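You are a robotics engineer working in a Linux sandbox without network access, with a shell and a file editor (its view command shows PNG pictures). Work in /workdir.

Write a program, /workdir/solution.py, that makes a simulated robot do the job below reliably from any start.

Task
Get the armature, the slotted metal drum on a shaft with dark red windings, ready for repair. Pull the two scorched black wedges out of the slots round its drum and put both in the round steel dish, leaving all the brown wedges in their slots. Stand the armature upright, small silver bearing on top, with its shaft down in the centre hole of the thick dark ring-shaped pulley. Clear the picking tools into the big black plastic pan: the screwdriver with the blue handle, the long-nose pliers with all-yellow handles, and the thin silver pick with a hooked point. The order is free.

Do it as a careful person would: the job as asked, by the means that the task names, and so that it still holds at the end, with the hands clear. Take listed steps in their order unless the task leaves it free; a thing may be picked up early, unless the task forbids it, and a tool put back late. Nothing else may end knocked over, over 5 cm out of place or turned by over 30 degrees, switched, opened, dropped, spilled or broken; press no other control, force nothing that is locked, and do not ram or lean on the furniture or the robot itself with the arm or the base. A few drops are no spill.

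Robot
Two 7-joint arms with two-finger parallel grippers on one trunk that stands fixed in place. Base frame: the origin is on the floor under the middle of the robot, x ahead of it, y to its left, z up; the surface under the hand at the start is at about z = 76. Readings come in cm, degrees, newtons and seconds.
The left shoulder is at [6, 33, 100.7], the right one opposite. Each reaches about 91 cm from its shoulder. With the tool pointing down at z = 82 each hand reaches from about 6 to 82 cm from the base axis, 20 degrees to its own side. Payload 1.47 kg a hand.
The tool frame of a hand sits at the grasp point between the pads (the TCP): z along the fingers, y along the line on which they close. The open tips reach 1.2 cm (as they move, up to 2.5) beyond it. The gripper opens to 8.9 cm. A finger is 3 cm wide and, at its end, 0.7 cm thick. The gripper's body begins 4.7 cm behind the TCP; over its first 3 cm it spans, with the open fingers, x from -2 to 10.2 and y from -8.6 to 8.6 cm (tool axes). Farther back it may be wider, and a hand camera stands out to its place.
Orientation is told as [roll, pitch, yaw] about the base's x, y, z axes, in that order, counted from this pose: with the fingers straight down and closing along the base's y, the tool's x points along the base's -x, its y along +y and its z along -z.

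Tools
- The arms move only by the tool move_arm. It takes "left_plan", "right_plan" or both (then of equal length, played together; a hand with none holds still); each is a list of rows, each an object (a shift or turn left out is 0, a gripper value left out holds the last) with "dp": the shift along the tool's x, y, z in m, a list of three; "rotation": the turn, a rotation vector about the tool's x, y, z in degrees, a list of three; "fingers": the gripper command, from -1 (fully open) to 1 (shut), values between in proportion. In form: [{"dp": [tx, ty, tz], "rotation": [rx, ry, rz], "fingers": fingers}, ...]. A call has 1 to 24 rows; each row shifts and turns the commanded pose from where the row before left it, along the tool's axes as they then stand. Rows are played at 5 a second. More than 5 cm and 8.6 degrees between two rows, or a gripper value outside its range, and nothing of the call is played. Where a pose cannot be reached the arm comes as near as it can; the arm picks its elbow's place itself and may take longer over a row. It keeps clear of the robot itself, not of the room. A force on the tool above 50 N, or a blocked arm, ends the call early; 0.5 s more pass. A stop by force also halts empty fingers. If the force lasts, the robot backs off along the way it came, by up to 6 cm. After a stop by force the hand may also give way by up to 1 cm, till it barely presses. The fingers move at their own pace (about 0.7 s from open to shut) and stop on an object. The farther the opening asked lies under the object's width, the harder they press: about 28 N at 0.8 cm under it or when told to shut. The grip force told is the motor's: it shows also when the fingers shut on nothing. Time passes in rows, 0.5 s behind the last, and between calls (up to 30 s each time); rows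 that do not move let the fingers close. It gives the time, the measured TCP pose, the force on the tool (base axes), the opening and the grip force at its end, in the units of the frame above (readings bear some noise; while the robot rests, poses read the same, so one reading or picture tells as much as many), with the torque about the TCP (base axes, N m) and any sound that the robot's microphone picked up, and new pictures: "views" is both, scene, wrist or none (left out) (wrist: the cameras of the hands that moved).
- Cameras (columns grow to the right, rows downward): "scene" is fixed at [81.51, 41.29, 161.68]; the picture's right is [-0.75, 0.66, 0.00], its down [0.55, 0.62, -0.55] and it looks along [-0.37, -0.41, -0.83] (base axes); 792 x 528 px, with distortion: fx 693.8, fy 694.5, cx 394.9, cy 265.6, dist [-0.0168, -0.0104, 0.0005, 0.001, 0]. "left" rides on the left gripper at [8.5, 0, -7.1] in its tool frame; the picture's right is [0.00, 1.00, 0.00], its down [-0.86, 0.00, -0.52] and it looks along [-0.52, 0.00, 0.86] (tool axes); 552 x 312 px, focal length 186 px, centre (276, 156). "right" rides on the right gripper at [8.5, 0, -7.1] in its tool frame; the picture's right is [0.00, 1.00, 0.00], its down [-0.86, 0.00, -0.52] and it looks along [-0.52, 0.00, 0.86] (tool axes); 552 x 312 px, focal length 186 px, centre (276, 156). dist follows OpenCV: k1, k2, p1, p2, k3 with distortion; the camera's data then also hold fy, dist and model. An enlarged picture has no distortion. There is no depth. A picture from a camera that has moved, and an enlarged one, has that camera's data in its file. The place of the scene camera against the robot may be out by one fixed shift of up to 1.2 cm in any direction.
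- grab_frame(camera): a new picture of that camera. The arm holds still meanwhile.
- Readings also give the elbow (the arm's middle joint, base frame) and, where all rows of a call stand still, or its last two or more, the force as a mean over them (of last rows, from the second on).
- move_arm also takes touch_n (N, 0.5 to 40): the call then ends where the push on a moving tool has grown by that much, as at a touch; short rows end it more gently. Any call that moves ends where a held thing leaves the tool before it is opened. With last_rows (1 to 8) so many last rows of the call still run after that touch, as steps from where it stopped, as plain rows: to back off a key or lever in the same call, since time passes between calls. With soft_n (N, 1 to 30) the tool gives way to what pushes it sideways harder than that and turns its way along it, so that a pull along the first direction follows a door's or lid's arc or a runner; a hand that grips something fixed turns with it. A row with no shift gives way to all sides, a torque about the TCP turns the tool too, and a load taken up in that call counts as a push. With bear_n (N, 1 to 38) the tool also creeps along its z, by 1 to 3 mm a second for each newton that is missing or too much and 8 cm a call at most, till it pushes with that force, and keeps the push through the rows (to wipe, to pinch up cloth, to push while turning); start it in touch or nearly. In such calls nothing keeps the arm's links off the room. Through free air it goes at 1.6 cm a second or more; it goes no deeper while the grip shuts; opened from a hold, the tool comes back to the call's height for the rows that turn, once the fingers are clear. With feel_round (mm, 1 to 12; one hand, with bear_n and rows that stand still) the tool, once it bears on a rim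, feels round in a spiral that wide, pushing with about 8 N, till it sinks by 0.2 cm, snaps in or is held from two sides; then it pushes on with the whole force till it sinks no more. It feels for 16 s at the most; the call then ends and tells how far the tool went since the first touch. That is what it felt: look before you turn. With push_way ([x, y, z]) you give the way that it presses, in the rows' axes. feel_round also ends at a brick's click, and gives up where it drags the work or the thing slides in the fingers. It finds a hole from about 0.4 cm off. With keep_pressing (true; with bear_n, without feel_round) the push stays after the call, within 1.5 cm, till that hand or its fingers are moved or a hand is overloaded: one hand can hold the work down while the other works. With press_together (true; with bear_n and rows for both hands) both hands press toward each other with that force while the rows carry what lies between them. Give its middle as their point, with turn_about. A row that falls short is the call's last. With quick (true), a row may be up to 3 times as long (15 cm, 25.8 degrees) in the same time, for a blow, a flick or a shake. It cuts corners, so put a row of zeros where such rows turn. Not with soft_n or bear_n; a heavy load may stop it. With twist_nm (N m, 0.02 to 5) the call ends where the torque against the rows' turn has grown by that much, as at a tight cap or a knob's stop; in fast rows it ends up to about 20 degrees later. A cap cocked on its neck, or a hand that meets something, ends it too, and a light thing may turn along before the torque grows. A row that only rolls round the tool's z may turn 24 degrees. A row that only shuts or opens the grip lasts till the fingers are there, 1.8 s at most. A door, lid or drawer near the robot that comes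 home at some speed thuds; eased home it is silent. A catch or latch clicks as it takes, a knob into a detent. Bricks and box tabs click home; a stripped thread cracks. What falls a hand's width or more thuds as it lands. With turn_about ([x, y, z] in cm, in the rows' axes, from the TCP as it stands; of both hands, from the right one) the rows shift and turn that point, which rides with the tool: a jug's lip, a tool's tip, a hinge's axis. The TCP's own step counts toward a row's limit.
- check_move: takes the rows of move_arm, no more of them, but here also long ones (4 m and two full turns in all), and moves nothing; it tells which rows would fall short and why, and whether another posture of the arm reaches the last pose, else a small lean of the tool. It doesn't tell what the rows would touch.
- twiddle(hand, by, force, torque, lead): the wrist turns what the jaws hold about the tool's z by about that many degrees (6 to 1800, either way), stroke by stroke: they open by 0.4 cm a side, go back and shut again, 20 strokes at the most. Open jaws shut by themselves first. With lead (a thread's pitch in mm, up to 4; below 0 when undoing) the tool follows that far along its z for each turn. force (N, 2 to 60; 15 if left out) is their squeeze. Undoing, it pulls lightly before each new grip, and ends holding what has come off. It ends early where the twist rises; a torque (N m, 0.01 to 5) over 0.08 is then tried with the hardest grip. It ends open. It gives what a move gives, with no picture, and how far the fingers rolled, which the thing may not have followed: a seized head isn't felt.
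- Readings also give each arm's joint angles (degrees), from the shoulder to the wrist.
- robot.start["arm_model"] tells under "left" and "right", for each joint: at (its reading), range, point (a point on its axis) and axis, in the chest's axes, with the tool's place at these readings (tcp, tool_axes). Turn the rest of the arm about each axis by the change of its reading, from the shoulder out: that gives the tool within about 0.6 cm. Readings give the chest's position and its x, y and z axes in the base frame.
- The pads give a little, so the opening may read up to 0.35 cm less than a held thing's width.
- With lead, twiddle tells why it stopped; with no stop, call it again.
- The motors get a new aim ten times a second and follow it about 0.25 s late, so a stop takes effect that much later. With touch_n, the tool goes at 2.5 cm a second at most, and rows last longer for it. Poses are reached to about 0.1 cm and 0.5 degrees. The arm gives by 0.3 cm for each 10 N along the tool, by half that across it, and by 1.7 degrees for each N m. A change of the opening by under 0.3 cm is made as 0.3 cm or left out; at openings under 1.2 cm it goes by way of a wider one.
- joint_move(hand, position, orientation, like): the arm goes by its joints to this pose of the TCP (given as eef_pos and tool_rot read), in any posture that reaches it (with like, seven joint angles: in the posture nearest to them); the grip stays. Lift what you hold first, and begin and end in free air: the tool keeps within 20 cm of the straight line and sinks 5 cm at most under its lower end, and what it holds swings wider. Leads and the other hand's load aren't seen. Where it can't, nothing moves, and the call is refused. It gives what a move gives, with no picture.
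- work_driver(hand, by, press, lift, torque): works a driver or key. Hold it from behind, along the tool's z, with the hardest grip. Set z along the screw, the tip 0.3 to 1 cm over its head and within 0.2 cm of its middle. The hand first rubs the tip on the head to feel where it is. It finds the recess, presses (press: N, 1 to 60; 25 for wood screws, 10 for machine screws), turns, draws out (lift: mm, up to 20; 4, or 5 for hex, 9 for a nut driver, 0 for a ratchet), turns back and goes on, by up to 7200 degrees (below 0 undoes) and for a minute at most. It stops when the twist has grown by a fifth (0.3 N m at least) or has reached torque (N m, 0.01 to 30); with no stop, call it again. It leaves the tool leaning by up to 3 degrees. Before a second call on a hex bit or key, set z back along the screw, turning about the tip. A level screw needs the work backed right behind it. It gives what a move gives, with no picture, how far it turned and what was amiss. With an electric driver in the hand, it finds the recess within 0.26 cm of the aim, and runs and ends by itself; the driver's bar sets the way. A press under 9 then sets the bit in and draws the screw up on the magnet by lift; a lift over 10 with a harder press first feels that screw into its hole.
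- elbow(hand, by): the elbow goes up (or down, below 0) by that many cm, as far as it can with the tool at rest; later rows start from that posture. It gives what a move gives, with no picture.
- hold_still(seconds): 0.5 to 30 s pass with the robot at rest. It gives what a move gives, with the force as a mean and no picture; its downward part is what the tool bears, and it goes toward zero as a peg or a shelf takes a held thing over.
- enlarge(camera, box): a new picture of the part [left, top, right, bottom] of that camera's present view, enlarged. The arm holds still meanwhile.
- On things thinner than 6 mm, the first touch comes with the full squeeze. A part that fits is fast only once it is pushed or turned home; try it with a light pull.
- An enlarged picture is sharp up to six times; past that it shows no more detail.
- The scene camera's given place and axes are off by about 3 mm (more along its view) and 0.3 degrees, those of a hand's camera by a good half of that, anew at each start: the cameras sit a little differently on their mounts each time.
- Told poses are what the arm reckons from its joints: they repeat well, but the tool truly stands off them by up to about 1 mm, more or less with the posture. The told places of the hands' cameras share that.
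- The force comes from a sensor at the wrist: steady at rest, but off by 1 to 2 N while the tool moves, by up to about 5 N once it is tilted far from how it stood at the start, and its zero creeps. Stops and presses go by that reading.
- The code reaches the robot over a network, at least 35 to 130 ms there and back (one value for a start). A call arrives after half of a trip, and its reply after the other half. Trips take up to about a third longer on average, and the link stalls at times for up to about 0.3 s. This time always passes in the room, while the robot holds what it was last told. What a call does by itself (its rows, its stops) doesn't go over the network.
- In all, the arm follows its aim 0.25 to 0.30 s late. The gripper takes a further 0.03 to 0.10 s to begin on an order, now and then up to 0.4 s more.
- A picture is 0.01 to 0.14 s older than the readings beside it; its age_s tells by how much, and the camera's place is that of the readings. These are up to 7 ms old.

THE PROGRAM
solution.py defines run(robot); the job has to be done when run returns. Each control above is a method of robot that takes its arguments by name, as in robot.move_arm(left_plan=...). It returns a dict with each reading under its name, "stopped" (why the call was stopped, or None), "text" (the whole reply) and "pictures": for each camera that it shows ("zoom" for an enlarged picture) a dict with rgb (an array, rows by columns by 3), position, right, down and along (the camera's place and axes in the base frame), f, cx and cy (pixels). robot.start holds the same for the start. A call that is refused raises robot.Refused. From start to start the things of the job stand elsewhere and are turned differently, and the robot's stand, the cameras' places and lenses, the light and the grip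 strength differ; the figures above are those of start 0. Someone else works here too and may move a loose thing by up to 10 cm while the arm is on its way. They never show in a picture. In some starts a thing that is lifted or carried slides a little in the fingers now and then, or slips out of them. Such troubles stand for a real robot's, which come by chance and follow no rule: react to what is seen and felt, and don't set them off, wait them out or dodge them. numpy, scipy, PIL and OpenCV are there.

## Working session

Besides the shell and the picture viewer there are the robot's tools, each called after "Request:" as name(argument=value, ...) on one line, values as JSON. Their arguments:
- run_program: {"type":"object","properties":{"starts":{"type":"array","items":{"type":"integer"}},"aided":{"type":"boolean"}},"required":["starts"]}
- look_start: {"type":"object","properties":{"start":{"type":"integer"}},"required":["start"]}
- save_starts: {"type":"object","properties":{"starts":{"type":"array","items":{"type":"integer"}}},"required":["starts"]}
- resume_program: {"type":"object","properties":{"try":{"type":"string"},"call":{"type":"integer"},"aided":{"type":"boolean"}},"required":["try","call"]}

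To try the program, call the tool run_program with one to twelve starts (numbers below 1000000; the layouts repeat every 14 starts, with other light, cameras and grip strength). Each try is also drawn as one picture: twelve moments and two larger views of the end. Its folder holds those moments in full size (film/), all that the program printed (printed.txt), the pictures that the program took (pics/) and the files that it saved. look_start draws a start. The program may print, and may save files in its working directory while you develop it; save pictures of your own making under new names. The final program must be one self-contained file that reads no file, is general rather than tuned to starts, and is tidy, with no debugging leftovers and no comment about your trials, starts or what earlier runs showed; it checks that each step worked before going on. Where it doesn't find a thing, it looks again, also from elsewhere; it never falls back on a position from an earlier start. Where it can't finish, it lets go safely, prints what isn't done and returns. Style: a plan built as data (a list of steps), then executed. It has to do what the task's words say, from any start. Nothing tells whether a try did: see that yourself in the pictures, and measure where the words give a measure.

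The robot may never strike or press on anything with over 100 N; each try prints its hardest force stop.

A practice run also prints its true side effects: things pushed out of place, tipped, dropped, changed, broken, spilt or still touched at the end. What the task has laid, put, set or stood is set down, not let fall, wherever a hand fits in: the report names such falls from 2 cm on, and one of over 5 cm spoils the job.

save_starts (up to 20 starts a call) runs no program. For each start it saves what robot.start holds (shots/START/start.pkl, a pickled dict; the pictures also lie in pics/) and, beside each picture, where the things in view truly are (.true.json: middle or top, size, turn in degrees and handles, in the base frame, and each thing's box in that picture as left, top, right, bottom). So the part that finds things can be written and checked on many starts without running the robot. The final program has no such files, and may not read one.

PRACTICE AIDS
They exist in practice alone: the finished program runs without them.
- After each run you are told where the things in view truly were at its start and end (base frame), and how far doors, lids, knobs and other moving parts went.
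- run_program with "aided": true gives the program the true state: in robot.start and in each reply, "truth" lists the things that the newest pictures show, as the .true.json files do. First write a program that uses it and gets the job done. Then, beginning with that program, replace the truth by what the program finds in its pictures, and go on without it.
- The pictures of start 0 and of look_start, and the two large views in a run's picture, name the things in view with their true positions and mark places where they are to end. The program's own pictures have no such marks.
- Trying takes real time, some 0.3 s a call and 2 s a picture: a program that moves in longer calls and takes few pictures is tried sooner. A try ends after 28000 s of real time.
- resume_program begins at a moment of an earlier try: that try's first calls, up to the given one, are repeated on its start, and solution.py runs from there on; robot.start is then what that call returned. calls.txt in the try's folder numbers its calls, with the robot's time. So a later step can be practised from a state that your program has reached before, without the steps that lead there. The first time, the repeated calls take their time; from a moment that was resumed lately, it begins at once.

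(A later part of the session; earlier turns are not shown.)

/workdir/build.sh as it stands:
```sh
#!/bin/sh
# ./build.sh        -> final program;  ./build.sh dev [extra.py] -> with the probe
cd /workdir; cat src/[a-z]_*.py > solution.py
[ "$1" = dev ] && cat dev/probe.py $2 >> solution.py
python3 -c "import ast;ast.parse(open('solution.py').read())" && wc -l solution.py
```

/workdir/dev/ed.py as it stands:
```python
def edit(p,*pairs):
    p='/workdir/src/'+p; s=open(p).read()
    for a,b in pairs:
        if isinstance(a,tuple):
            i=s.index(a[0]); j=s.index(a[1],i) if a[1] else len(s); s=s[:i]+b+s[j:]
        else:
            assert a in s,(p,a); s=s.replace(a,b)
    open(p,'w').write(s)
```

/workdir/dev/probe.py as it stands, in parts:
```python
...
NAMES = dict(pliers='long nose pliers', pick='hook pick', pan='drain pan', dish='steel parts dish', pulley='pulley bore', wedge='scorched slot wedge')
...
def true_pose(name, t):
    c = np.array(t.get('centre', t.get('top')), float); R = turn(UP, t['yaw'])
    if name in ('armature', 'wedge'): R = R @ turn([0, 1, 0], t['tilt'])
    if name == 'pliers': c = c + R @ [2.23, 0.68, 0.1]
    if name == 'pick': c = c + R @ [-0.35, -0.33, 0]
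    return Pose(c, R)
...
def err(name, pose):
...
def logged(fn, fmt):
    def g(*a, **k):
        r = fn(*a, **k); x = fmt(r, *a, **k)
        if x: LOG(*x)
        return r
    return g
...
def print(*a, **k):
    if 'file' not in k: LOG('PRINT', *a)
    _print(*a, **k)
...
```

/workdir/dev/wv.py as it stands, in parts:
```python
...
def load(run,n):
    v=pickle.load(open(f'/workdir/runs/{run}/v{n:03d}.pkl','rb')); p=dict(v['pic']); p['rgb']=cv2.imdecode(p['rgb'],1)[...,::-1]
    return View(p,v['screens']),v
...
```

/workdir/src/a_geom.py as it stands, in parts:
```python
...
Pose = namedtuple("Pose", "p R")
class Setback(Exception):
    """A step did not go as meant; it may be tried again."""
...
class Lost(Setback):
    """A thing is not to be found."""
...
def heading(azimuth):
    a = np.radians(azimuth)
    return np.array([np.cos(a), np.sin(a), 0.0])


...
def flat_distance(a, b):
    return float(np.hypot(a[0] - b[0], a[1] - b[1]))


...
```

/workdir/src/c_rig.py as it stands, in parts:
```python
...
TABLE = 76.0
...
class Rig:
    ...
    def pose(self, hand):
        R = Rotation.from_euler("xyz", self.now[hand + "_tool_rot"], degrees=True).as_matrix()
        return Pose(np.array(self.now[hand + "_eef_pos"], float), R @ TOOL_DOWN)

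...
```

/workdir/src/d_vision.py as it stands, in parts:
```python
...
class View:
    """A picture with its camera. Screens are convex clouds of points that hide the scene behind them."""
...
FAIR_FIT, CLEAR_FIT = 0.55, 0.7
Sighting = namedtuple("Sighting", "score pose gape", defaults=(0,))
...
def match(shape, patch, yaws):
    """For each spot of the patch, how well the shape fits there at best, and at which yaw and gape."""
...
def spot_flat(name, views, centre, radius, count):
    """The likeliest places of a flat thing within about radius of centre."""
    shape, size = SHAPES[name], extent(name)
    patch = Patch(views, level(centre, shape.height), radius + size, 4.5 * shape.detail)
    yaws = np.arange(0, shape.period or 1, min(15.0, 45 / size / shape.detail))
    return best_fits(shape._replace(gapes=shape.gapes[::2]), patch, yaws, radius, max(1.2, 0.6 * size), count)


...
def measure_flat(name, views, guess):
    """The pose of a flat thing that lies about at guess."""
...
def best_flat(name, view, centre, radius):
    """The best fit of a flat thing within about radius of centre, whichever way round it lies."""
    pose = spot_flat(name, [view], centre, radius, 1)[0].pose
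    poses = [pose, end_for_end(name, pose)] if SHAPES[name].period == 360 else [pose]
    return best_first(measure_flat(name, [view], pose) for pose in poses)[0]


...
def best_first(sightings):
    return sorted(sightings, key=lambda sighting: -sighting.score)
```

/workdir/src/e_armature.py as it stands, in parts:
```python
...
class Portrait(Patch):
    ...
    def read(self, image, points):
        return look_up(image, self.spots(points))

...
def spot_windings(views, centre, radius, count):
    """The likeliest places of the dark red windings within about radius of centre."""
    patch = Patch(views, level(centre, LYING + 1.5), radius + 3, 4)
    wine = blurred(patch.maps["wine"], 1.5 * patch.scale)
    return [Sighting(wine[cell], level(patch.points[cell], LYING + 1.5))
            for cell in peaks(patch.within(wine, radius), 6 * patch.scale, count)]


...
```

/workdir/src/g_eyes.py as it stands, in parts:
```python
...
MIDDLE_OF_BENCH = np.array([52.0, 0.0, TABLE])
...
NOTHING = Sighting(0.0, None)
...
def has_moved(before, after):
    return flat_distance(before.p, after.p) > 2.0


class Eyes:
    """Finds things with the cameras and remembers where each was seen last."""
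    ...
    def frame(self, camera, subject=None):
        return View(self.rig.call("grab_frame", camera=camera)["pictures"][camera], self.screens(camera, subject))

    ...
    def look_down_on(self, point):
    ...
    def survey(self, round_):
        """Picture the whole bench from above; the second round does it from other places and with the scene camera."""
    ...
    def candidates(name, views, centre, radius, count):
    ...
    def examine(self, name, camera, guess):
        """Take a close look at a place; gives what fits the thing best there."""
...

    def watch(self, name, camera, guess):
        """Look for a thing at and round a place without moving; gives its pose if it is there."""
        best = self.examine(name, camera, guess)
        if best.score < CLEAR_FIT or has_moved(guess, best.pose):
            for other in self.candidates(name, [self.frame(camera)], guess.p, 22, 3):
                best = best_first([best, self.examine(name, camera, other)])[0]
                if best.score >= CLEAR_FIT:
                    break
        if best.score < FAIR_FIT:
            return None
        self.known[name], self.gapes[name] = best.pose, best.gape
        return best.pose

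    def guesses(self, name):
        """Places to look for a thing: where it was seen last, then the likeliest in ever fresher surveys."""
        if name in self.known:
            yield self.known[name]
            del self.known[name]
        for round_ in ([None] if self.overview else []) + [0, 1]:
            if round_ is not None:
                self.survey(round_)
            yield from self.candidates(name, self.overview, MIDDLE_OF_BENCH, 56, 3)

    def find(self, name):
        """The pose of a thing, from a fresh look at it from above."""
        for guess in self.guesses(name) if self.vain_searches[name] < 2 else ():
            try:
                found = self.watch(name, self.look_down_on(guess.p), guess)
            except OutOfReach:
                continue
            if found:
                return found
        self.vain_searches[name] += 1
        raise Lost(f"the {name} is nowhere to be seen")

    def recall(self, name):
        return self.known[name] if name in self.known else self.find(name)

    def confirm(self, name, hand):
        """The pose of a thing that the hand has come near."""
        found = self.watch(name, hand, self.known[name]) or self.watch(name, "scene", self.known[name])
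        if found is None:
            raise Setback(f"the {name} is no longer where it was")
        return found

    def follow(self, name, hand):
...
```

View /workdir/runs/024_start103/film.png

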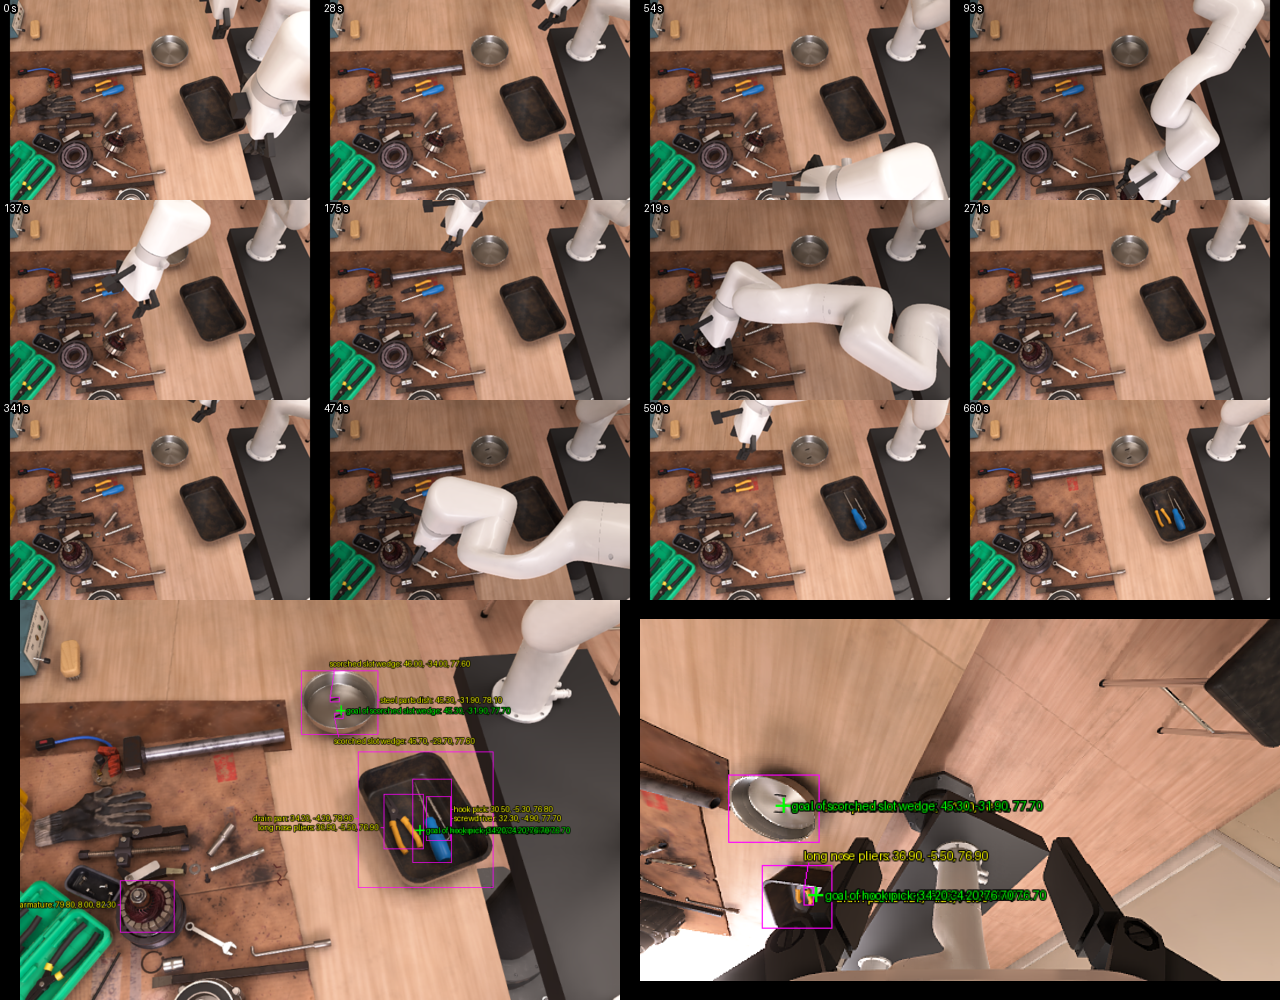

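```bash
cd /workdir; ls runs/024_start103 runs/024_start103/film; ls runs/024_start103/pics | wc -l; head -c 7000 runs/024_start103/calls.txt
```

```text
runs/024_start103:
calls.txt
film
film.png
pics
printed.txt
solution.py

runs/024_start103/film:
00_0s.png
01_28s.png
02_54s.png
03_93s.png
04_137s.png
05_175s.png
06_219s.png
07_271s.png
08_341s.png
09_474s.png
10_590s.png
11_660s.png
172
1 3.5 s joint_move
2 4.4 s move_arm
3 8.0 s joint_move
4 8.9 s move_arm
5 13.3 s joint_move
6 14.2 s move_arm
7 14.4 s grab_frame
8 16.6 s joint_move
9 17.4 s move_arm
10 17.6 s grab_frame
11 21.8 s joint_move
12 22.7 s move_arm
13 22.8 s grab_frame
14 28.0 s joint_move
15 28.9 s move_arm
16 31.0 s joint_move
17 31.8 s move_arm
18 32.0 s grab_frame
19 35.7 s joint_move
20 36.5 s move_arm
21 36.7 s enlarge
22 38.0 s grab_frame
23 38.2 s enlarge
24 39.5 s enlarge
25 42.0 s joint_move
26 42.9 s move_arm
27 43.0 s enlarge
28 46.6 s joint_move
29 47.5 s move_arm
30 50.6 s joint_move
31 51.5 s move_arm
32 51.6 s enlarge
33 51.8 s enlarge
34 54.0 s joint_move
35 54.9 s move_arm
36 55.1 s enlarge
37 55.3 s grab_frame
38 55.5 s enlarge
39 55.6 s enlarge
40 55.8 s enlarge
41 60.0 s joint_move
42 60.9 s move_arm
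43 64.6 s joint_move
44 65.4 s move_arm
45 71.0 s move_arm
46 71.1 s enlarge
47 72.6 s move_arm
48 73.7 s hold_still
49 78.2 s move_arm
50 79.7 s move_arm
51 81.0 s move_arm
52 82.1 s hold_still
53 87.7 s move_arm
54 92.3 s move_arm
55 92.4 s grab_frame
56 92.6 s grab_frame
57 92.8 s enlarge
58 94.8 s move_arm
59 96.1 s move_arm
60 109.4 s move_arm
61 116.9 s move_arm
62 126.4 s move_arm
63 128.2 s move_arm
64 129.5 s move_arm
65 131.3 s move_arm
66 132.8 s move_arm
67 136.6 s joint_move
68 137.5 s move_arm
69 137.6 s enlarge
70 141.6 s joint_move
71 143.2 s move_arm
72 146.0 s joint_move
73 147.7 s move_arm
74 147.8 s enlarge
75 148.0 s enlarge
76 151.0 s joint_move
77 152.7 s move_arm
78 156.5 s joint_move
79 157.3 s move_arm
80 157.4 s grab_frame
81 159.8 s joint_move
82 160.7 s move_arm
83 160.9 s grab_frame
84 164.9 s joint_move
85 165.8 s move_arm
86 165.9 s grab_frame
87 170.6 s joint_move
88 171.4 s move_arm
89 174.8 s joint_move
90 175.7 s move_arm
91 175.8 s grab_frame
92 179.8 s joint_move
93 181.4 s move_arm
94 181.6 s enlarge
95 181.8 s grab_frame
96 182.0 s enlarge
97 182.1 s enlarge
98 186.3 s joint_move
99 187.3 s move_arm
100 190.1 s joint_move
101 191.0 s move_arm
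102 196.5 s move_arm
103 196.7 s enlarge
104 198.0 s move_arm
105 199.2 s hold_still
106 203.7 s move_arm
107 205.5 s move_arm
108 206.9 s move_arm
109 208.0 s hold_still
110 213.6 s move_arm
111 216.5 s move_arm
112 216.6 s grab_frame
113 216.8 s enlarge
114 218.8 s move_arm
115 223.0 s move_arm
116 224.2 s move_arm
117 226.1 s move_arm
118 227.5 s move_arm
119 229.7 s joint_move
120 230.5 s move_arm
121 230.7 s enlarge
122 231.9 s enlarge
123 232.1 s enlarge
124 233.4 s enlarge
125 235.5 s joint_move
126 236.4 s move_arm
127 239.8 s joint_move
128 240.6 s move_arm
129 240.8 s enlarge
130 241.0 s enlarge
131 243.6 s joint_move
132 244.5 s move_arm
133 248.6 s joint_move
134 249.5 s move_arm
135 249.6 s grab_frame
136 251.9 s joint_move
137 252.8 s move_arm
138 252.9 s grab_frame
139 257.3 s joint_move
140 258.2 s move_arm
141 258.3 s grab_frame
142 262.6 s joint_move
143 263.5 s move_arm
144 266.4 s joint_move
145 267.3 s move_arm
146 267.4 s grab_frame
147 270.4 s joint_move
148 271.4 s move_arm
149 271.5 s enlarge
150 275.9 s joint_move
151 276.7 s move_arm
152 281.3 s move_arm
153 285.2 s joint_move
154 286.9 s move_arm
155 288.4 s move_arm
156 291.4 s move_arm
157 296.9 s move_arm
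158 298.6 s move_arm
159 298.8 s enlarge
160 299.0 s enlarge
161 300.7 s move_arm
162 305.4 s move_arm
163 308.4 s move_arm
164 309.3 s move_arm
165 310.8 s move_arm
166 313.1 s move_arm
167 318.3 s move_arm
168 318.4 s grab_frame
169 322.8 s move_arm
170 324.0 s move_arm
171 325.3 s move_arm
172 327.0 s move_arm
173 328.1 s move_arm
174 329.9 s move_arm
175 331.3 s move_arm
176 334.5 s joint_move
177 335.3 s move_arm
178 338.7 s joint_move
179 339.6 s move_arm
180 341.1 s move_arm
181 341.3 s enlarge
182 341.4 s enlarge
183 345.4 s joint_move
184 346.3 s move_arm
185 346.5 s enlarge
186 347.9 s enlarge
187 350.6 s joint_move
188 351.4 s move_arm
189 351.6 s enlarge
190 351.8 s enlarge
191 354.4 s joint_move
192 355.3 s move_arm
193 358.8 s joint_move
194 359.7 s move_arm
195 361.2 s move_arm
196 361.3 s enlarge
197 361.5 s enlarge
198 364.5 s joint_move
199 365.4 s move_arm
200 369.4 s joint_move
201 370.2 s move_arm
202 374.9 s move_arm
203 378.2 s joint_move
204 379.9 s move_arm
205 381.3 s move_arm
206 384.4 s move_arm
207 389.9 s move_arm
208 391.2 s move_arm
209 391.3 s enlarge
210 391.6 s enlarge
211 393.3 s move_arm
212 398.0 s move_arm
213 400.8 s move_arm
214 401.7 s move_arm
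215 403.2 s move_arm
216 405.4 s move_arm
217 410.7 s move_arm
218 410.8 s grab_frame
219 415.3 s move_arm
220 416.6 s move_arm
221 417.8 s move_arm
222 419.5 s move_arm
223 420.6 s move_arm
224 423.0 s move_arm
225 424.3 s move_arm
226 427.5 s joint_move
227 429.2 s move_arm
228 432.9 s joint_move
229 433.8 s move_arm
230 435.4 s move_arm
231 435.5 s enlarge
232 435.7 s enlarge
233 449.9 s joint_move
234 451.5 s move_arm
235 453.0 s move_arm
236 453.2 s enlarge
237 457.6 s joint_move
238 459.3 s move_arm
239 461.4 s joint_move
240 462.3 s move_arm
241 462.5 s enlarge
242 469.2 s joint_move
243 470.1 s move_arm
244 472.7 s joint_move
245 474.4 s move_arm
246 480.6 s move_arm
247 480.7 s enlarge
248 483.5 s move_arm
249 485.2 s move_arm
250 488.6 s move_arm
251 489.5 s move_arm
252 490.8 s move_arm
253 496.1 s move_arm
254 496.2 s grab_frame
255 502.0 s move_arm
256 503.3 s move_arm
257 505.1 s move_arm
258 506.6 s move_arm
259 506.8 s enlarge
260 507.9 s enlarge
261 517.0 s joint_move
262 517.8 s move_arm
263 519.8 s joint_move
264 520.7 s move_arm
265 520.9 s enlarge
266 524.3 s joint_move
267 525.2 s move_arm
268 531.5 s move_arm
269 531.7 s enlarge
270 534.4 s move_arm
271 536.1 s move_arm
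272 539.5 s move_arm
273 540.4 s move_arm
274 541.7 s move_arm
275 547.3 s move_arm
276 548.4 s move_arm
277 548.5 s grab_frame
278 549.1 s grab_frame
279 555.2 s move_arm
280 556.5 s move_arm
281 558.1 s move_arm
282 559.6 s move_arm
283 564.0 s joint_move
284 564.8 s move_arm
285 566.3 s move_arm
286 566.4 s enlarge
287 567.8 s enlarge
288 590.2 s joint_move
289 591.2 s move_arm
290 591.4 s enlarge
291 597.4 s joint_move
292 598.3 s move_arm
293 604.9 s move_arm
294 605.0 s enlarge
295 610.4 s move_arm
296 612.1 s move_arm
297 615.5 s move_arm
298 616.4 s move_arm
299 617.9 s move_arm
300 623.3 s move_arm
301 624.4 s move_arm
302 624.5 s grab_frame
303 625.1 s grab_frame
304 631.0 s move_arm
305 632.2 s move_arm
306 633.9 s move_arm
307 635.4 s move_arm
308 639.0 s joint_move
309 639.9 s move_arm
310 641.4 s move_arm
311 641.5 s enlarge
312 645.6 s enlarge
313 647.4 s joint_move
314 648.2 s move_arm
315 648.4 s enlarge
316 648.6 s enlarge
317 652.9 s joint_move
318 653.8 s move_arm
319 653.9 s enlarge
320 655.4 s enlarge
321 658.5 s joint_move
322 659.5 s move_arm
```

```bash
cd /workdir/runs/024_start103 && ls pics | head -60 | tr '\n' ' '; python3 - <<'EOF'
import cv2,glob,numpy as np
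fs=sorted(glob.glob('pics/*.png'))
sel=[f for f in fs if any(f.split('/')[1].startswith('%03d'%k) for k in range(0,30))]
print(sel)
EOF
cat /workdir/dev/mont.py
```

```text
000_left.json 000_left.png 000_right.json 000_right.png 000_scene.json 000_scene.png 009_left.json 009_left.png 012_left.json 012_left.png 016_right.json 016_right.png 022_right.json 022_right.png 026_zoom.json 026_zoom.png 027_right.json 027_right.png 028_zoom.json 028_zoom.png 029_zoom.json 029_zoom.png 033_zoom.json 033_zoom.png 039_zoom.json 039_zoom.png 040_zoom.json 040_zoom.png 044_zoom.json 044_zoom.png 045_left.json 045_left.png 046_zoom.json 046_zoom.png 047_zoom.json 047_zoom.png 048_zoom.json 048_zoom.png 057_zoom.json 057_zoom.png 068_right.json 068_right.png 069_scene.json 069_scene.png 070_zoom.json 070_zoom.png 086_zoom.json 086_zoom.png 092_zoom.json 092_zoom.png 093_zoom.json 093_zoom.png 099_left.json 099_left.png 102_left.json 102_left.png 106_right.json 106_right.png 112_right.json 112_right.png ['pics/000_left.png', 'pics/000_right.png', 'pics/000_scene.png', 'pics/009_left.png', 'pics/012_left.png', 'pics/016_right.png', 'pics/022_right.png', 'pics/026_zoom.png', 'pics/027_right.png', 'pics/028_zoom.png', 'pics/029_zoom.png']
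import sys, cv2, numpy as np
out=sys.argv[1]; cols=int(sys.argv[2]); W=int(sys.argv[3]); fs=sys.argv[4:]
ims=[]
for f in fs:
    im=cv2.imread(f)
    if im is None: print('missing',f); continue
    im=cv2.resize(im,(W,int(im.shape[0]*W/im.shape[1])),interpolation=cv2.INTER_CUBIC if W>im.shape[1] else cv2.INTER_AREA)
    cv2.putText(im,'/'.join(f.split('/')[-2:])[-40:],(4,14),0,0.45,(0,255,255),1)
    ims.append(im)
H=max(i.shape[0] for i in ims)
rows=(len(ims)+cols-1)//cols
M=np.zeros((rows*H,cols*W,3),np.uint8)
for i,im in enumerate(ims): M[(i//cols)*H:(i//cols)*H+im.shape[0],(i%cols)*W:(i%cols+1)*W]=im
cv2.imwrite(out,M)
```

```bash
cd /workdir/runs/024_start103/pics && python3 /workdir/dev/mont.py /tmp/a.png 3 480 009_left.png 012_left.png 016_right.png 022_right.png 044_zoom.png 045_left.png 046_zoom.png 047_zoom.png 048_zoom.png 068_right.png 069_scene.png 070_zoom.png
```

```text
(no output)
```

View /tmp/a.png

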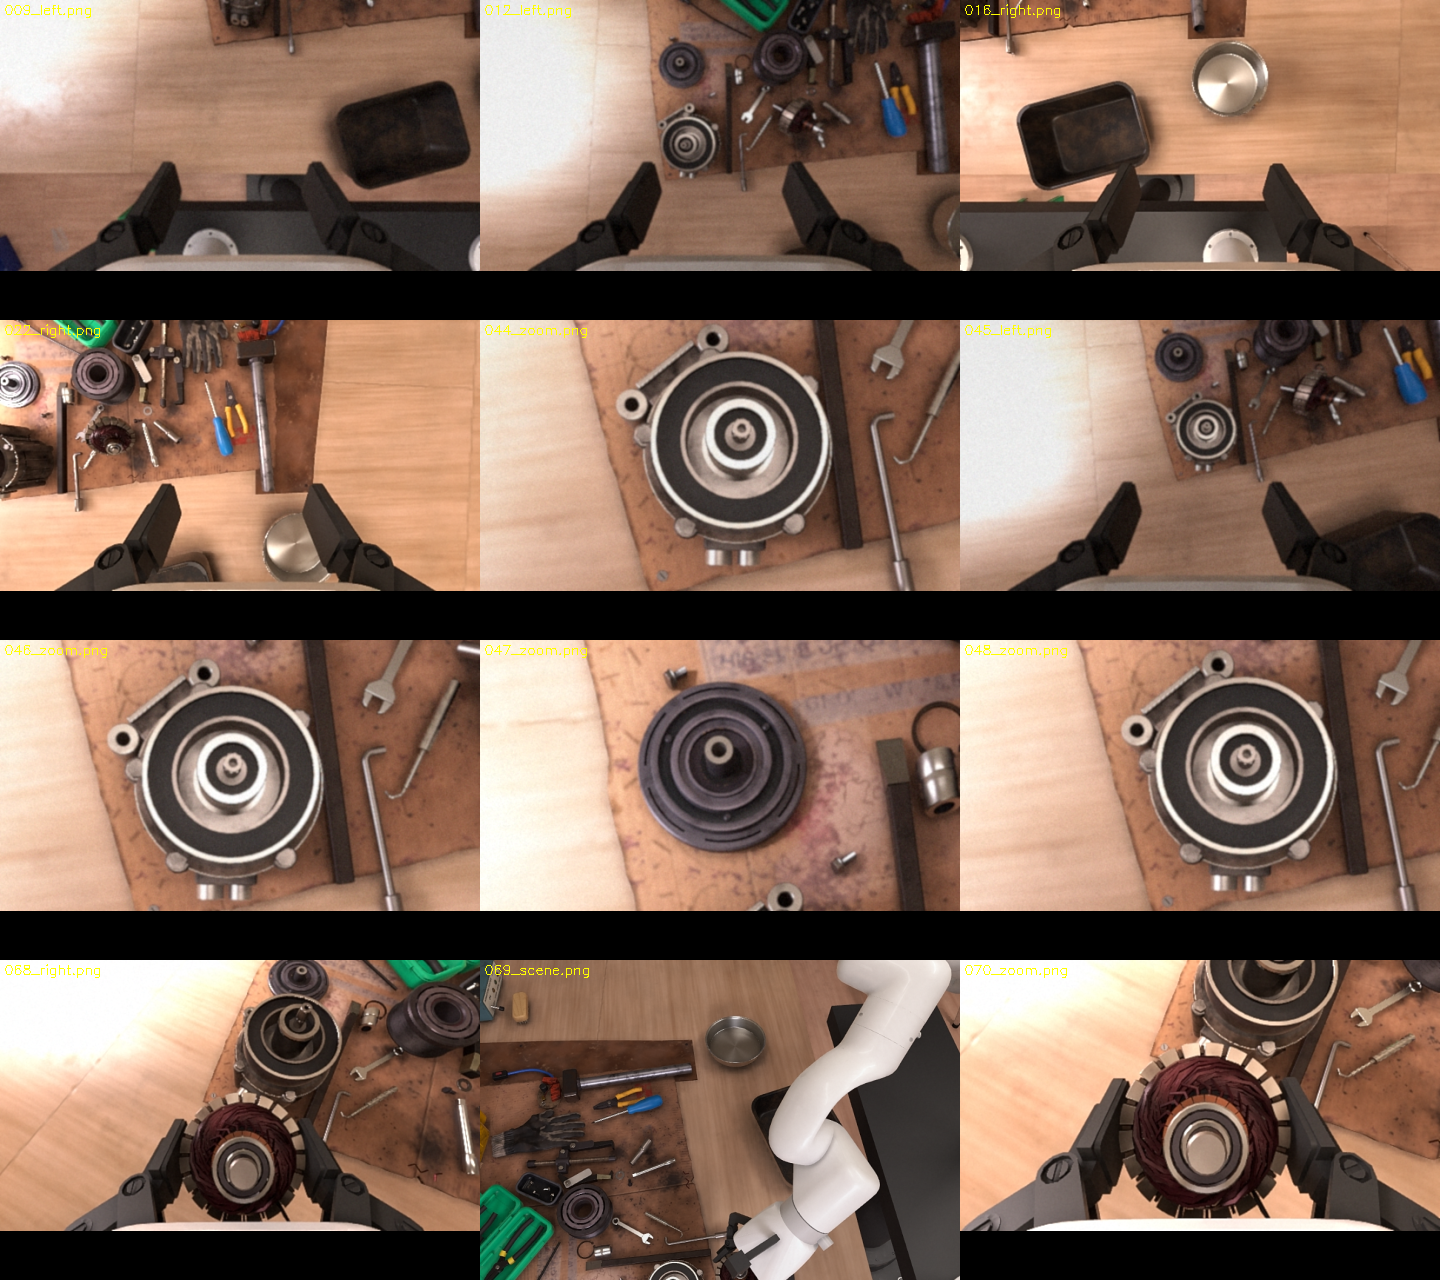

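```bash
cd /workdir && cat dev/load.py dev/wv.py; ls -d runs/*/ | wc -l; ls runs/*/v*.pkl | wc -l; python3 - <<'EOF'
import glob,re,collections,ast
import numpy as np
d=collections.defaultdict(lambda:([],[]))
for f in sorted(glob.glob('runs/*/log.txt')):
    if int(f.split('/')[1][:3])<12: continue
    for l in open(f):
        m=re.match(r"\s+v(\d+) (pulley's rim|\w+) ([-\d.]+) err (\[.*?\])",l)
        if m:
            e=np.hypot(*ast.literal_eval(m[4])[:2]); d[m[2]][int(e>2.0)].append((float(m[3]),f.split('/')[1],m[1]))
for k,(t,fa) in d.items():
    ts=sorted(x[0] for x in t); print(k,len(t),'true pct',np.percentile(ts,[0,5,25,50,100]).round(2) if ts else '', 'false',len(fa),sorted(fa,reverse=True)[:5])
EOF
```

```text
import sys,pickle,time,json,glob,os
for f in ('a_geom','b_kin','c_rig','d_vision','e_armature'):
    if os.path.exists(f'/workdir/src/{f}.py'): exec(compile(open(f'/workdir/src/{f}.py').read(),f,'exec'))
NAMES = dict(pliers='long nose pliers', pick='hook pick', pan='drain pan', dish='steel parts dish', pulley='pulley bore', wedge='scorched slot wedge')
def true_pose(name,t):
    c=np.array(t.get('centre',t.get('top')),float); R=turn(UP,t['yaw'])
    if name in('armature','wedge'): R=R@turn([0,1,0],t['tilt'])
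    if name=='pliers': c=c+R@[2.23,0.68,0.1]
    if name=='pick': c=c+R@[-0.35,-0.33,0]
    return Pose(c,R)
def start_truth(n):
    T={}
    for f in glob.glob(f'/workdir/shots/{n}/pics/*.true.json'):
        d=json.load(open(f)); d=d if isinstance(d,list) else d.get('things',d.get('truth'))
        for t in d: T.setdefault(t['name'],t)
    return T
def L(n): return pickle.load(open('/workdir/runs/'+n+'.pkl','rb'))
exec(open('/workdir/dev/load.py').read())
def load(run,n):
    v=pickle.load(open(f'/workdir/runs/{run}/v{n:03d}.pkl','rb')); p=dict(v['pic']); p['rgb']=cv2.imdecode(p['rgb'],1)[...,::-1]
    return View(p,v['screens']),v
def true_arm(v):
    t=v['truth']['armature']; c=np.array(t['centre'],float)
    b=v['truth'].get('armature bearing')
    ax=unit(np.array(b['centre'])-c) if b and abs(np.linalg.norm(np.array(b['centre'])-c)-4.35)<0.4 else true_pose('armature',t).R[:,2]
    return Pose(c,frame(ax,[1,0.1,0]))
53
4451
pulley 68 true pct [0.   0.71 0.84 0.86 0.93] false 5 [(0.62, '013_start10', '50'), (0.44, '013_start10', '40'), (0.1, '013_start10', '48'), (0.06, '013_start10', '41'), (0.03, '013_start10', '38')]
armature 345 true pct [0.25 0.26 0.29 0.56 0.78] false 376 [(0.35, '015_start39', '20'), (0.35, '014_start21', '20'), (0.34, '017_start62', '8'), (0.34, '013_start10', '83'), (0.34, '013_start10', '161')]
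armature_at 362 true pct [0.12 0.4  0.46 0.57 0.79] false 44 [(0.42, '015_start39', '99'), (0.42, '015_start39', '36'), (0.41, '015_start39', '90'), (0.41, '015_start39', '63'), (0.41, '015_start39', '54')]
dish 130 true pct [0.67 0.74 0.79 0.83 0.9 ] false 0 []
wedge 24 true pct [0.3  0.32 0.47 0.62 0.88] false 55 [(0.62, '012_start10', '41'), (0.61, '012_start10', '75'), (0.61, '012_start10', '56'), (0.6, '012_start10', '70'), (0.6, '012_start10', '48')]
pick 99 true pct [0.34 0.44 0.55 0.69 0.84] false 162 [(0.63, '017_start77', '353'), (0.59, '014_start39', '62'), (0.58, '017_start77', '382'), (0.58, '017_start77', '325'), (0.58, '017_start77', '295')]
pan 150 true pct [0.23 0.46 0.64 0.8  0.97] false 61 [(0.64, '012_start5', '106'), (0.64, '012_start5', '104'), (0.63, '014_start24', '129'), (0.63, '014_start24', '105'), (0.62, '014_start24', '79')]
screwdriver 67 true pct [0.74 0.81 0.86 0.87 0.92] false 12 [(0.61, '014_start24', '94'), (0.61, '014_start24', '118'), (0.59, '014_start24', '70'), (0.59, '014_start24', '120'), (0.58, '014_start24', '96')]
pliers 148 true pct [0.35 0.42 0.44 0.77 0.89] false 58 [(0.7, '020_start77', '129'), (0.66, '020_start77', '128'), (0.65, '020_start77', '127'), (0.65, '014_start39', '109'), (0.65, '014_start39', '108')]
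```

```bash
cd /workdir && cat runs/024_start103/pics/012_left.json; cat > dev/pv.py <<'EOF'
exec(open('/workdir/dev/wv.py').read())
def pic(run,name):
    d=json.load(open(f'/workdir/runs/{run}/pics/{name}.json')); d=d.get('camera',d) if isinstance(d.get('camera'),dict) else d
    d['rgb']=cv2.imread(f'/workdir/runs/{run}/pics/{name}.png')[...,::-1]
    return d
EOF
```

```text
{"position": [64.07, 20.03, 111.96], "right": [0.0054, -1.0, -0.0023], "down": [-1.0, -0.0054, -0.0022], "along": [0.0022, 0.0023, -1.0], "f": 185.9, "cx": 276.0, "cy": 156.0, "age_s": 0.027}
```

```bash
cd /workdir && cat > /tmp/p1.py <<'EOF'
exec(open('/workdir/dev/pv.py').read())
R='024_start103'
ov=[View(pic(R,n)) for n in ('009_left','012_left','016_right','022_right')]
MID=np.array([52.,0,TABLE])
print('103',[(round(float(s.score),2),s.pose.p[:2].round(1).tolist()) for s in spot_flat('pulley',ov,MID,56,4)])
for v in ov[1::2]: print('  single',[(round(float(s.score),2),s.pose.p[:2].round(1).tolist()) for s in spot_flat('pulley',[v],MID,56,3)])
for n,c in (('044_zoom',(63,26)),('046_zoom',(63,26)),('048_zoom',(63,26)),('047_zoom',(79,26))):
    s=best_flat('pulley',View(pic(R,n)),np.array([*c,80.]),4); print(n,round(float(s.score),2),s.pose.p.round(1))
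# all recorded first surveys
for d in sorted(glob.glob('/workdir/runs/0*')):
    run=os.path.basename(d)
    if not os.path.exists(d+'/v004.pkl'): continue
    vs=[load(run,n) for n in range(1,5)]
    if not all(any('survey' in c for c in v[1]['ctx']) for v in vs): continue
    t=vs[-1][1]['truth'].get('pulley bore')
    if not t: continue
    ss=spot_flat('pulley',[v[0] for v in vs],MID,56,3)
    print(run,[(round(float(s.score),2),round(flat_distance(s.pose.p,t['top']),1)) for s in ss])
EOF
python3 /tmp/p1.py
```

```text
103 [(0.67, [62.8, 26.2]), (0.68, [80.2, 8.2]), (0.56, [78.5, 28.2]), (0.36, [89.9, 10.8])]
  single [(0.7, [62.8, 26.2]), (0.65, [80.2, 8.0]), (0.57, [78.5, 28.2])]
  single [(0.85, [80.2, 8.4]), (0.58, [78.5, 25.3]), (0.39, [90.3, 8.9])]
044_zoom 0.63 [63.9 24.9 80.1]
046_zoom 0.63 [63.9 24.9 80.1]
048_zoom 0.62 [63.9 24.8 80.1]
047_zoom 0.62 [77.9 27.9 80.1]
009_start0 [(0.8, 0.4), (0.62, 20.0), (0.47, 26.2)]
009_start10 [(0.76, 0.1), (0.62, 19.8), (0.53, 26.1)]
012_start0 [(0.79, 0.4), (0.62, 19.8), (0.49, 26.2)]
012_start10 [(0.78, 0.1), (0.6, 19.8), (0.52, 26.2)]
012_start3 [(0.73, 0.4), (0.59, 20.4), (0.52, 24.7)]
012_start5 [(0.79, 0.1), (0.67, 25.5), (0.61, 19.7)]
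013_start0 [(0.79, 0.4), (0.62, 20.0), (0.5, 26.2)]
013_start10 [(0.77, 0.1), (0.61, 19.8), (0.52, 26.2)]
013_start3 [(0.74, 0.4), (0.58, 20.2), (0.52, 24.6)]
014_start21 [(0.78, 0.2), (0.6, 19.8), (0.51, 25.4)]
014_start24 [(0.82, 0.2), (0.61, 19.4), (0.52, 26.8)]
014_start30 [(0.82, 0.3), (0.62, 20.5), (0.46, 26.5)]
014_start39 [(0.68, 0.4), (0.64, 24.9), (0.6, 19.9)]
015_start39 [(0.69, 0.4), (0.62, 24.9), (0.59, 20.8)]
015_start44 [(0.81, 0.2), (0.61, 20.0), (0.47, 26.3)]
015_start52 [(0.71, 0.3), (0.57, 19.5), (0.54, 25.8)]
015_start59 [(0.71, 0.2), (0.59, 20.4), (0.54, 24.6)]
016_start39 [(0.68, 0.4), (0.64, 24.9), (0.6, 19.9)]
016_start44 [(0.8, 0.2), (0.6, 20.1), (0.48, 26.4)]
016_start59 [(0.71, 0.2), (0.57, 20.6), (0.54, 24.7)]
017_start24 [(0.82, 0.2), (0.62, 19.9), (0.5, 26.9)]
017_start39 [(0.69, 0.4), (0.65, 24.9), (0.59, 19.9)]
017_start62 [(0.78, 0.4), (0.63, 20.3), (0.5, 26.4)]
017_start77 [(0.72, 0.3), (0.58, 20.7), (0.49, 25.3)]
020_start62 [(0.79, 0.4), (0.61, 19.6), (0.5, 26.4)]
020_start77 [(0.72, 0.3), (0.58, 20.7), (0.5, 25.3)]
020_start85 [(0.74, 0.3), (0.6, 20.0), (0.53, 25.5)]
023_start77 [(0.71, 0.3), (0.57, 20.7), (0.5, 25.3)]
```

```bash
cd /workdir && cat > /tmp/p2.py <<'EOF'
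exec(open('/workdir/dev/pv.py').read())
exec(open('/workdir/src/f_routes.py').read()); exec(open('/workdir/src/g_eyes.py').read())
MID=np.array([52.,0,TABLE])
done=set()
for d in sorted(glob.glob('/workdir/runs/0*')):
    run=os.path.basename(d); st=run.split('start')[1]
    if st in done or not os.path.exists(d+'/v004.pkl'): continue
    vs=[load(run,n) for n in range(1,5)]
    if not all(any('survey' in c for c in v[1]['ctx']) for v in vs): continue
    T=vs[-1][1]['truth']
    if 'pulley bore' not in T: continue
    done.add(st); views=[v[0] for v in vs]; out=[]
    for name in ('dish','pan','screwdriver','pliers','pick','armature'):
        t=T.get(NAMES.get(name,name))
        if not t: out.append(name+' ?'); continue
        p=true_pose(name,t).p
        if name=='armature': ss=spot_windings(views,MID,56,3)
        else:
            ss=spot_flat(name,views,MID,56,9 if name=='pick' else 3)
            if name=='pick': ss=best_first(measure_flat(name,views,s.pose) for s in ss)
        tr=[s.score for s in ss if flat_distance(s.pose.p,p)<3.5]; fa=[s.score for s in ss if flat_distance(s.pose.p,p)>=3.5]
        out.append('%s %.2f/%.2f'%(name[:5],max(tr+[0]),max(fa+[0])))
    print(run,'  '.join(out),flush=True)
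EOF
python3 /tmp/p2.py
```

```text
009_start0 dish 0.84/0.49  pan 0.73/0.39  screw 0.87/0.59  plier 0.82/0.66  pick 0.00/0.66  armat 0.39/0.52
009_start10 dish 0.84/0.48  pan 0.89/0.37  screw 0.86/0.59  plier 0.80/0.66  pick 0.43/0.37  armat 0.42/0.47
012_start3 dish 0.85/0.52  pan 0.80/0.40  screw 0.91/0.62  plier 0.85/0.69  pick 0.00/0.40  armat 0.46/0.55
012_start5 dish 0.70/0.50  pan 0.75/0.37  screw 0.87/0.58  plier 0.79/0.66  pick 0.36/0.16  armat 0.38/0.50
014_start21 dish 0.83/0.52  pan 0.70/0.33  screw 0.91/0.61  plier 0.84/0.68  pick 0.00/0.11  armat 0.43/0.55
014_start24 dish 0.83/0.47  pan 0.88/0.40  screw 0.90/0.60  plier 0.82/0.67  pick 0.36/0.17  armat 0.46/0.47
014_start30 dish 0.85/0.49  pan 0.70/0.39  screw 0.89/0.59  plier 0.83/0.68  pick 0.00/0.30  armat 0.38/0.51
014_start39 dish 0.77/0.52  pan 0.71/0.36  screw 0.88/0.59  plier 0.78/0.67  pick 0.00/0.17  armat 0.42/0.51
015_start44 dish 0.83/0.49  pan 0.71/0.41  screw 0.89/0.61  plier 0.82/0.67  pick 0.00/0.22  armat 0.33/0.48
015_start52 dish 0.85/0.49  pan 0.89/0.39  screw 0.87/0.59  plier 0.81/0.67  pick 0.41/0.38  armat 0.43/0.50
015_start59 dish 0.85/0.53  pan 0.85/0.42  screw 0.90/0.59  plier 0.84/0.67  pick 0.00/0.33  armat 0.41/0.53
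017_start62 dish 0.85/0.49  pan 0.80/0.42  screw 0.86/0.57  plier 0.82/0.67  pick 0.00/0.33  armat 0.39/0.51
017_start77 dish 0.74/0.52  pan 0.67/0.34  screw 0.91/0.60  plier 0.82/0.67  pick 0.00/0.25  armat 0.40/0.52
020_start85 dish 0.56/0.51  pan 0.61/0.33  screw 0.88/0.59  plier 0.84/0.69  pick 0.00/0.10  armat 0.42/0.57
```

```bash
cd /workdir && python3 - <<'EOF'
import sys; sys.path.insert(0,'/workdir/dev')
from ed import edit
edit('g_eyes.py',
 (('    def watch(self','    def recall(self'),
 '''    def watch(self, name, camera, guess):
        """Look for a thing at and round a place without moving; gives what fits it best."""
        best = self.examine(name, camera, guess)
        if best.score < CLEAR_FIT or has_moved(guess, best.pose):
            for other in self.candidates(name, [self.frame(camera)], guess.p, 22, 3):
                best = best_first([best, self.examine(name, camera, other)])[0]
                if best.score >= CLEAR_FIT:
                    break
        return best

    def triangulate(self, name, guess):
        """Look at a place from two sides. A look-alike of another height seems to shift, and counts for nothing."""
        one, other = (self.examine(name, self.look_down_on(guess.p + 10 * heading(by)), guess) for by in (90, -90))
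        if flat_distance(one.pose.p, other.pose.p) > 0.7:
            return NOTHING
        return Sighting((one.score + other.score) / 2, Pose((one.pose.p + other.pose.p) / 2, one.pose.R))

    def visit(self, name, guess):
        """Bring a camera over a place; gives what fits the thing best there."""
        try:
            if name == "pulley":
                return self.triangulate(name, guess)
            return self.watch(name, self.look_down_on(guess.p), guess)
        except OutOfReach:
            return NOTHING

    def accept(self, name, sighting):
        """Remember a sighting if it is good enough; gives whether it is."""
        if sighting.score >= FAIR_FIT:
            self.known[name], self.gapes[name] = sighting.pose, sighting.gape
        return sighting.score >= FAIR_FIT

    def searches(self, name):
        """Lists of places to look for a thing: where it was seen last, then the likeliest in ever fresher surveys."""
        if name in self.known:
            yield [self.known[name]]
            del self.known[name]
        for round_ in ([None] if self.overview else []) + [0, 1]:
            if round_ is not None:
                self.survey(round_)
            yield self.candidates(name, self.overview, MIDDLE_OF_BENCH, 56, 3)

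    def find(self, name):
        """The pose of a thing, from a fresh look at it from above. A fit that is only fair has to beat its rivals."""
        for guesses in self.searches(name) if self.vain_searches[name] < 2 else ():
            best = NOTHING
            for guess in guesses:
                if best.score < CLEAR_FIT:
                    best = best_first([best, self.visit(name, guess)])[0]
            if self.accept(name, best):
                return best.pose
        self.vain_searches[name] += 1
        raise Lost(f"the {name} is nowhere to be seen")

'''),
 ('''        found = self.watch(name, hand, self.known[name]) or self.watch(name, "scene", self.known[name])
        if found is None:
            raise Setback(f"the {name} is no longer where it was")
        return found
''','''        if not any(self.accept(name, self.watch(name, camera, self.known[name])) for camera in (hand, "scene")):
            raise Setback(f"the {name} is no longer where it was")
        return self.known[name]
'''))
EOF
grep -n "\.watch(\|guesses(" src/*.py dev/probe.py; cat >> dev/probe.py <<'EOF'
Eyes.triangulate = logged(Eyes.triangulate, lambda r, self, name, g: ['TRI', name, float(r.score), *(err(name, r.pose) if r.pose else [])])
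Eyes.find = logged(Eyes.find, lambda r, self, name: ['FOUND', name, *err(name, r), 't', round(self.rig.now['time_s'])])
EOF
./build.sh dev; cat > /tmp/p3.py <<'EOF'
exec(open('/workdir/dev/pv.py').read())
MID=np.array([52.,0,TABLE])
for run in ('012_start3','020_start85'):
    vs=[load(run,n) for n in range(1,5)]; T=vs[-1][1]['truth']; views=[v[0] for v in vs]
    for name in ('dish','screwdriver','pliers','armature'):
        p=true_pose(name,T[NAMES.get(name,name)]).p
        ss=spot_windings(views,MID,56,3) if name=='armature' else spot_flat(name,views,MID,56,3)
        print(run,name,[(round(float(s.score),2),(s.pose.p-p)[:2].round(1).tolist()) for s in ss])
EOF
python3 /tmp/p3.py
```

```text
src/g_eyes.py:154:            return self.watch(name, self.look_down_on(guess.p), guess)
src/g_eyes.py:191:        if not any(self.accept(name, self.watch(name, camera, self.known[name])) for camera in (hand, "scene")):
1910 solution.py
012_start3 dish [(0.85, [0.1, -0.3]), (0.52, [23.6, 39.7]), (0.47, [0.5, 43.2])]
012_start3 screwdriver [(0.91, [-0.1, -0.2]), (0.62, [-7.7, -2.5]), (0.39, [22.1, 35.1])]
012_start3 pliers [(0.85, [0.1, -0.1]), (0.69, [-9.7, -3.0]), (0.4, [20.3, 35.2])]
012_start3 armature [(0.55, [19.8, -27.4]), (0.46, [0.3, -1.0]), (0.28, [0.5, -24.4])]
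020_start85 dish [(0.56, [-0.1, -0.3]), (0.51, [26.6, 60.9]), (0.38, [57.4, 48.6])]
020_start85 screwdriver [(0.88, [-0.3, -0.1]), (0.59, [-7.9, -2.3]), (0.4, [21.9, 35.7])]
020_start85 pliers [(0.84, [-0.2, 0.0]), (0.69, [-9.9, -2.9]), (0.41, [20.3, 35.6])]
020_start85 armature [(0.57, [19.8, -27.7]), (0.42, [0.0, -1.0]), (0.35, [0.3, -25.2])]
```

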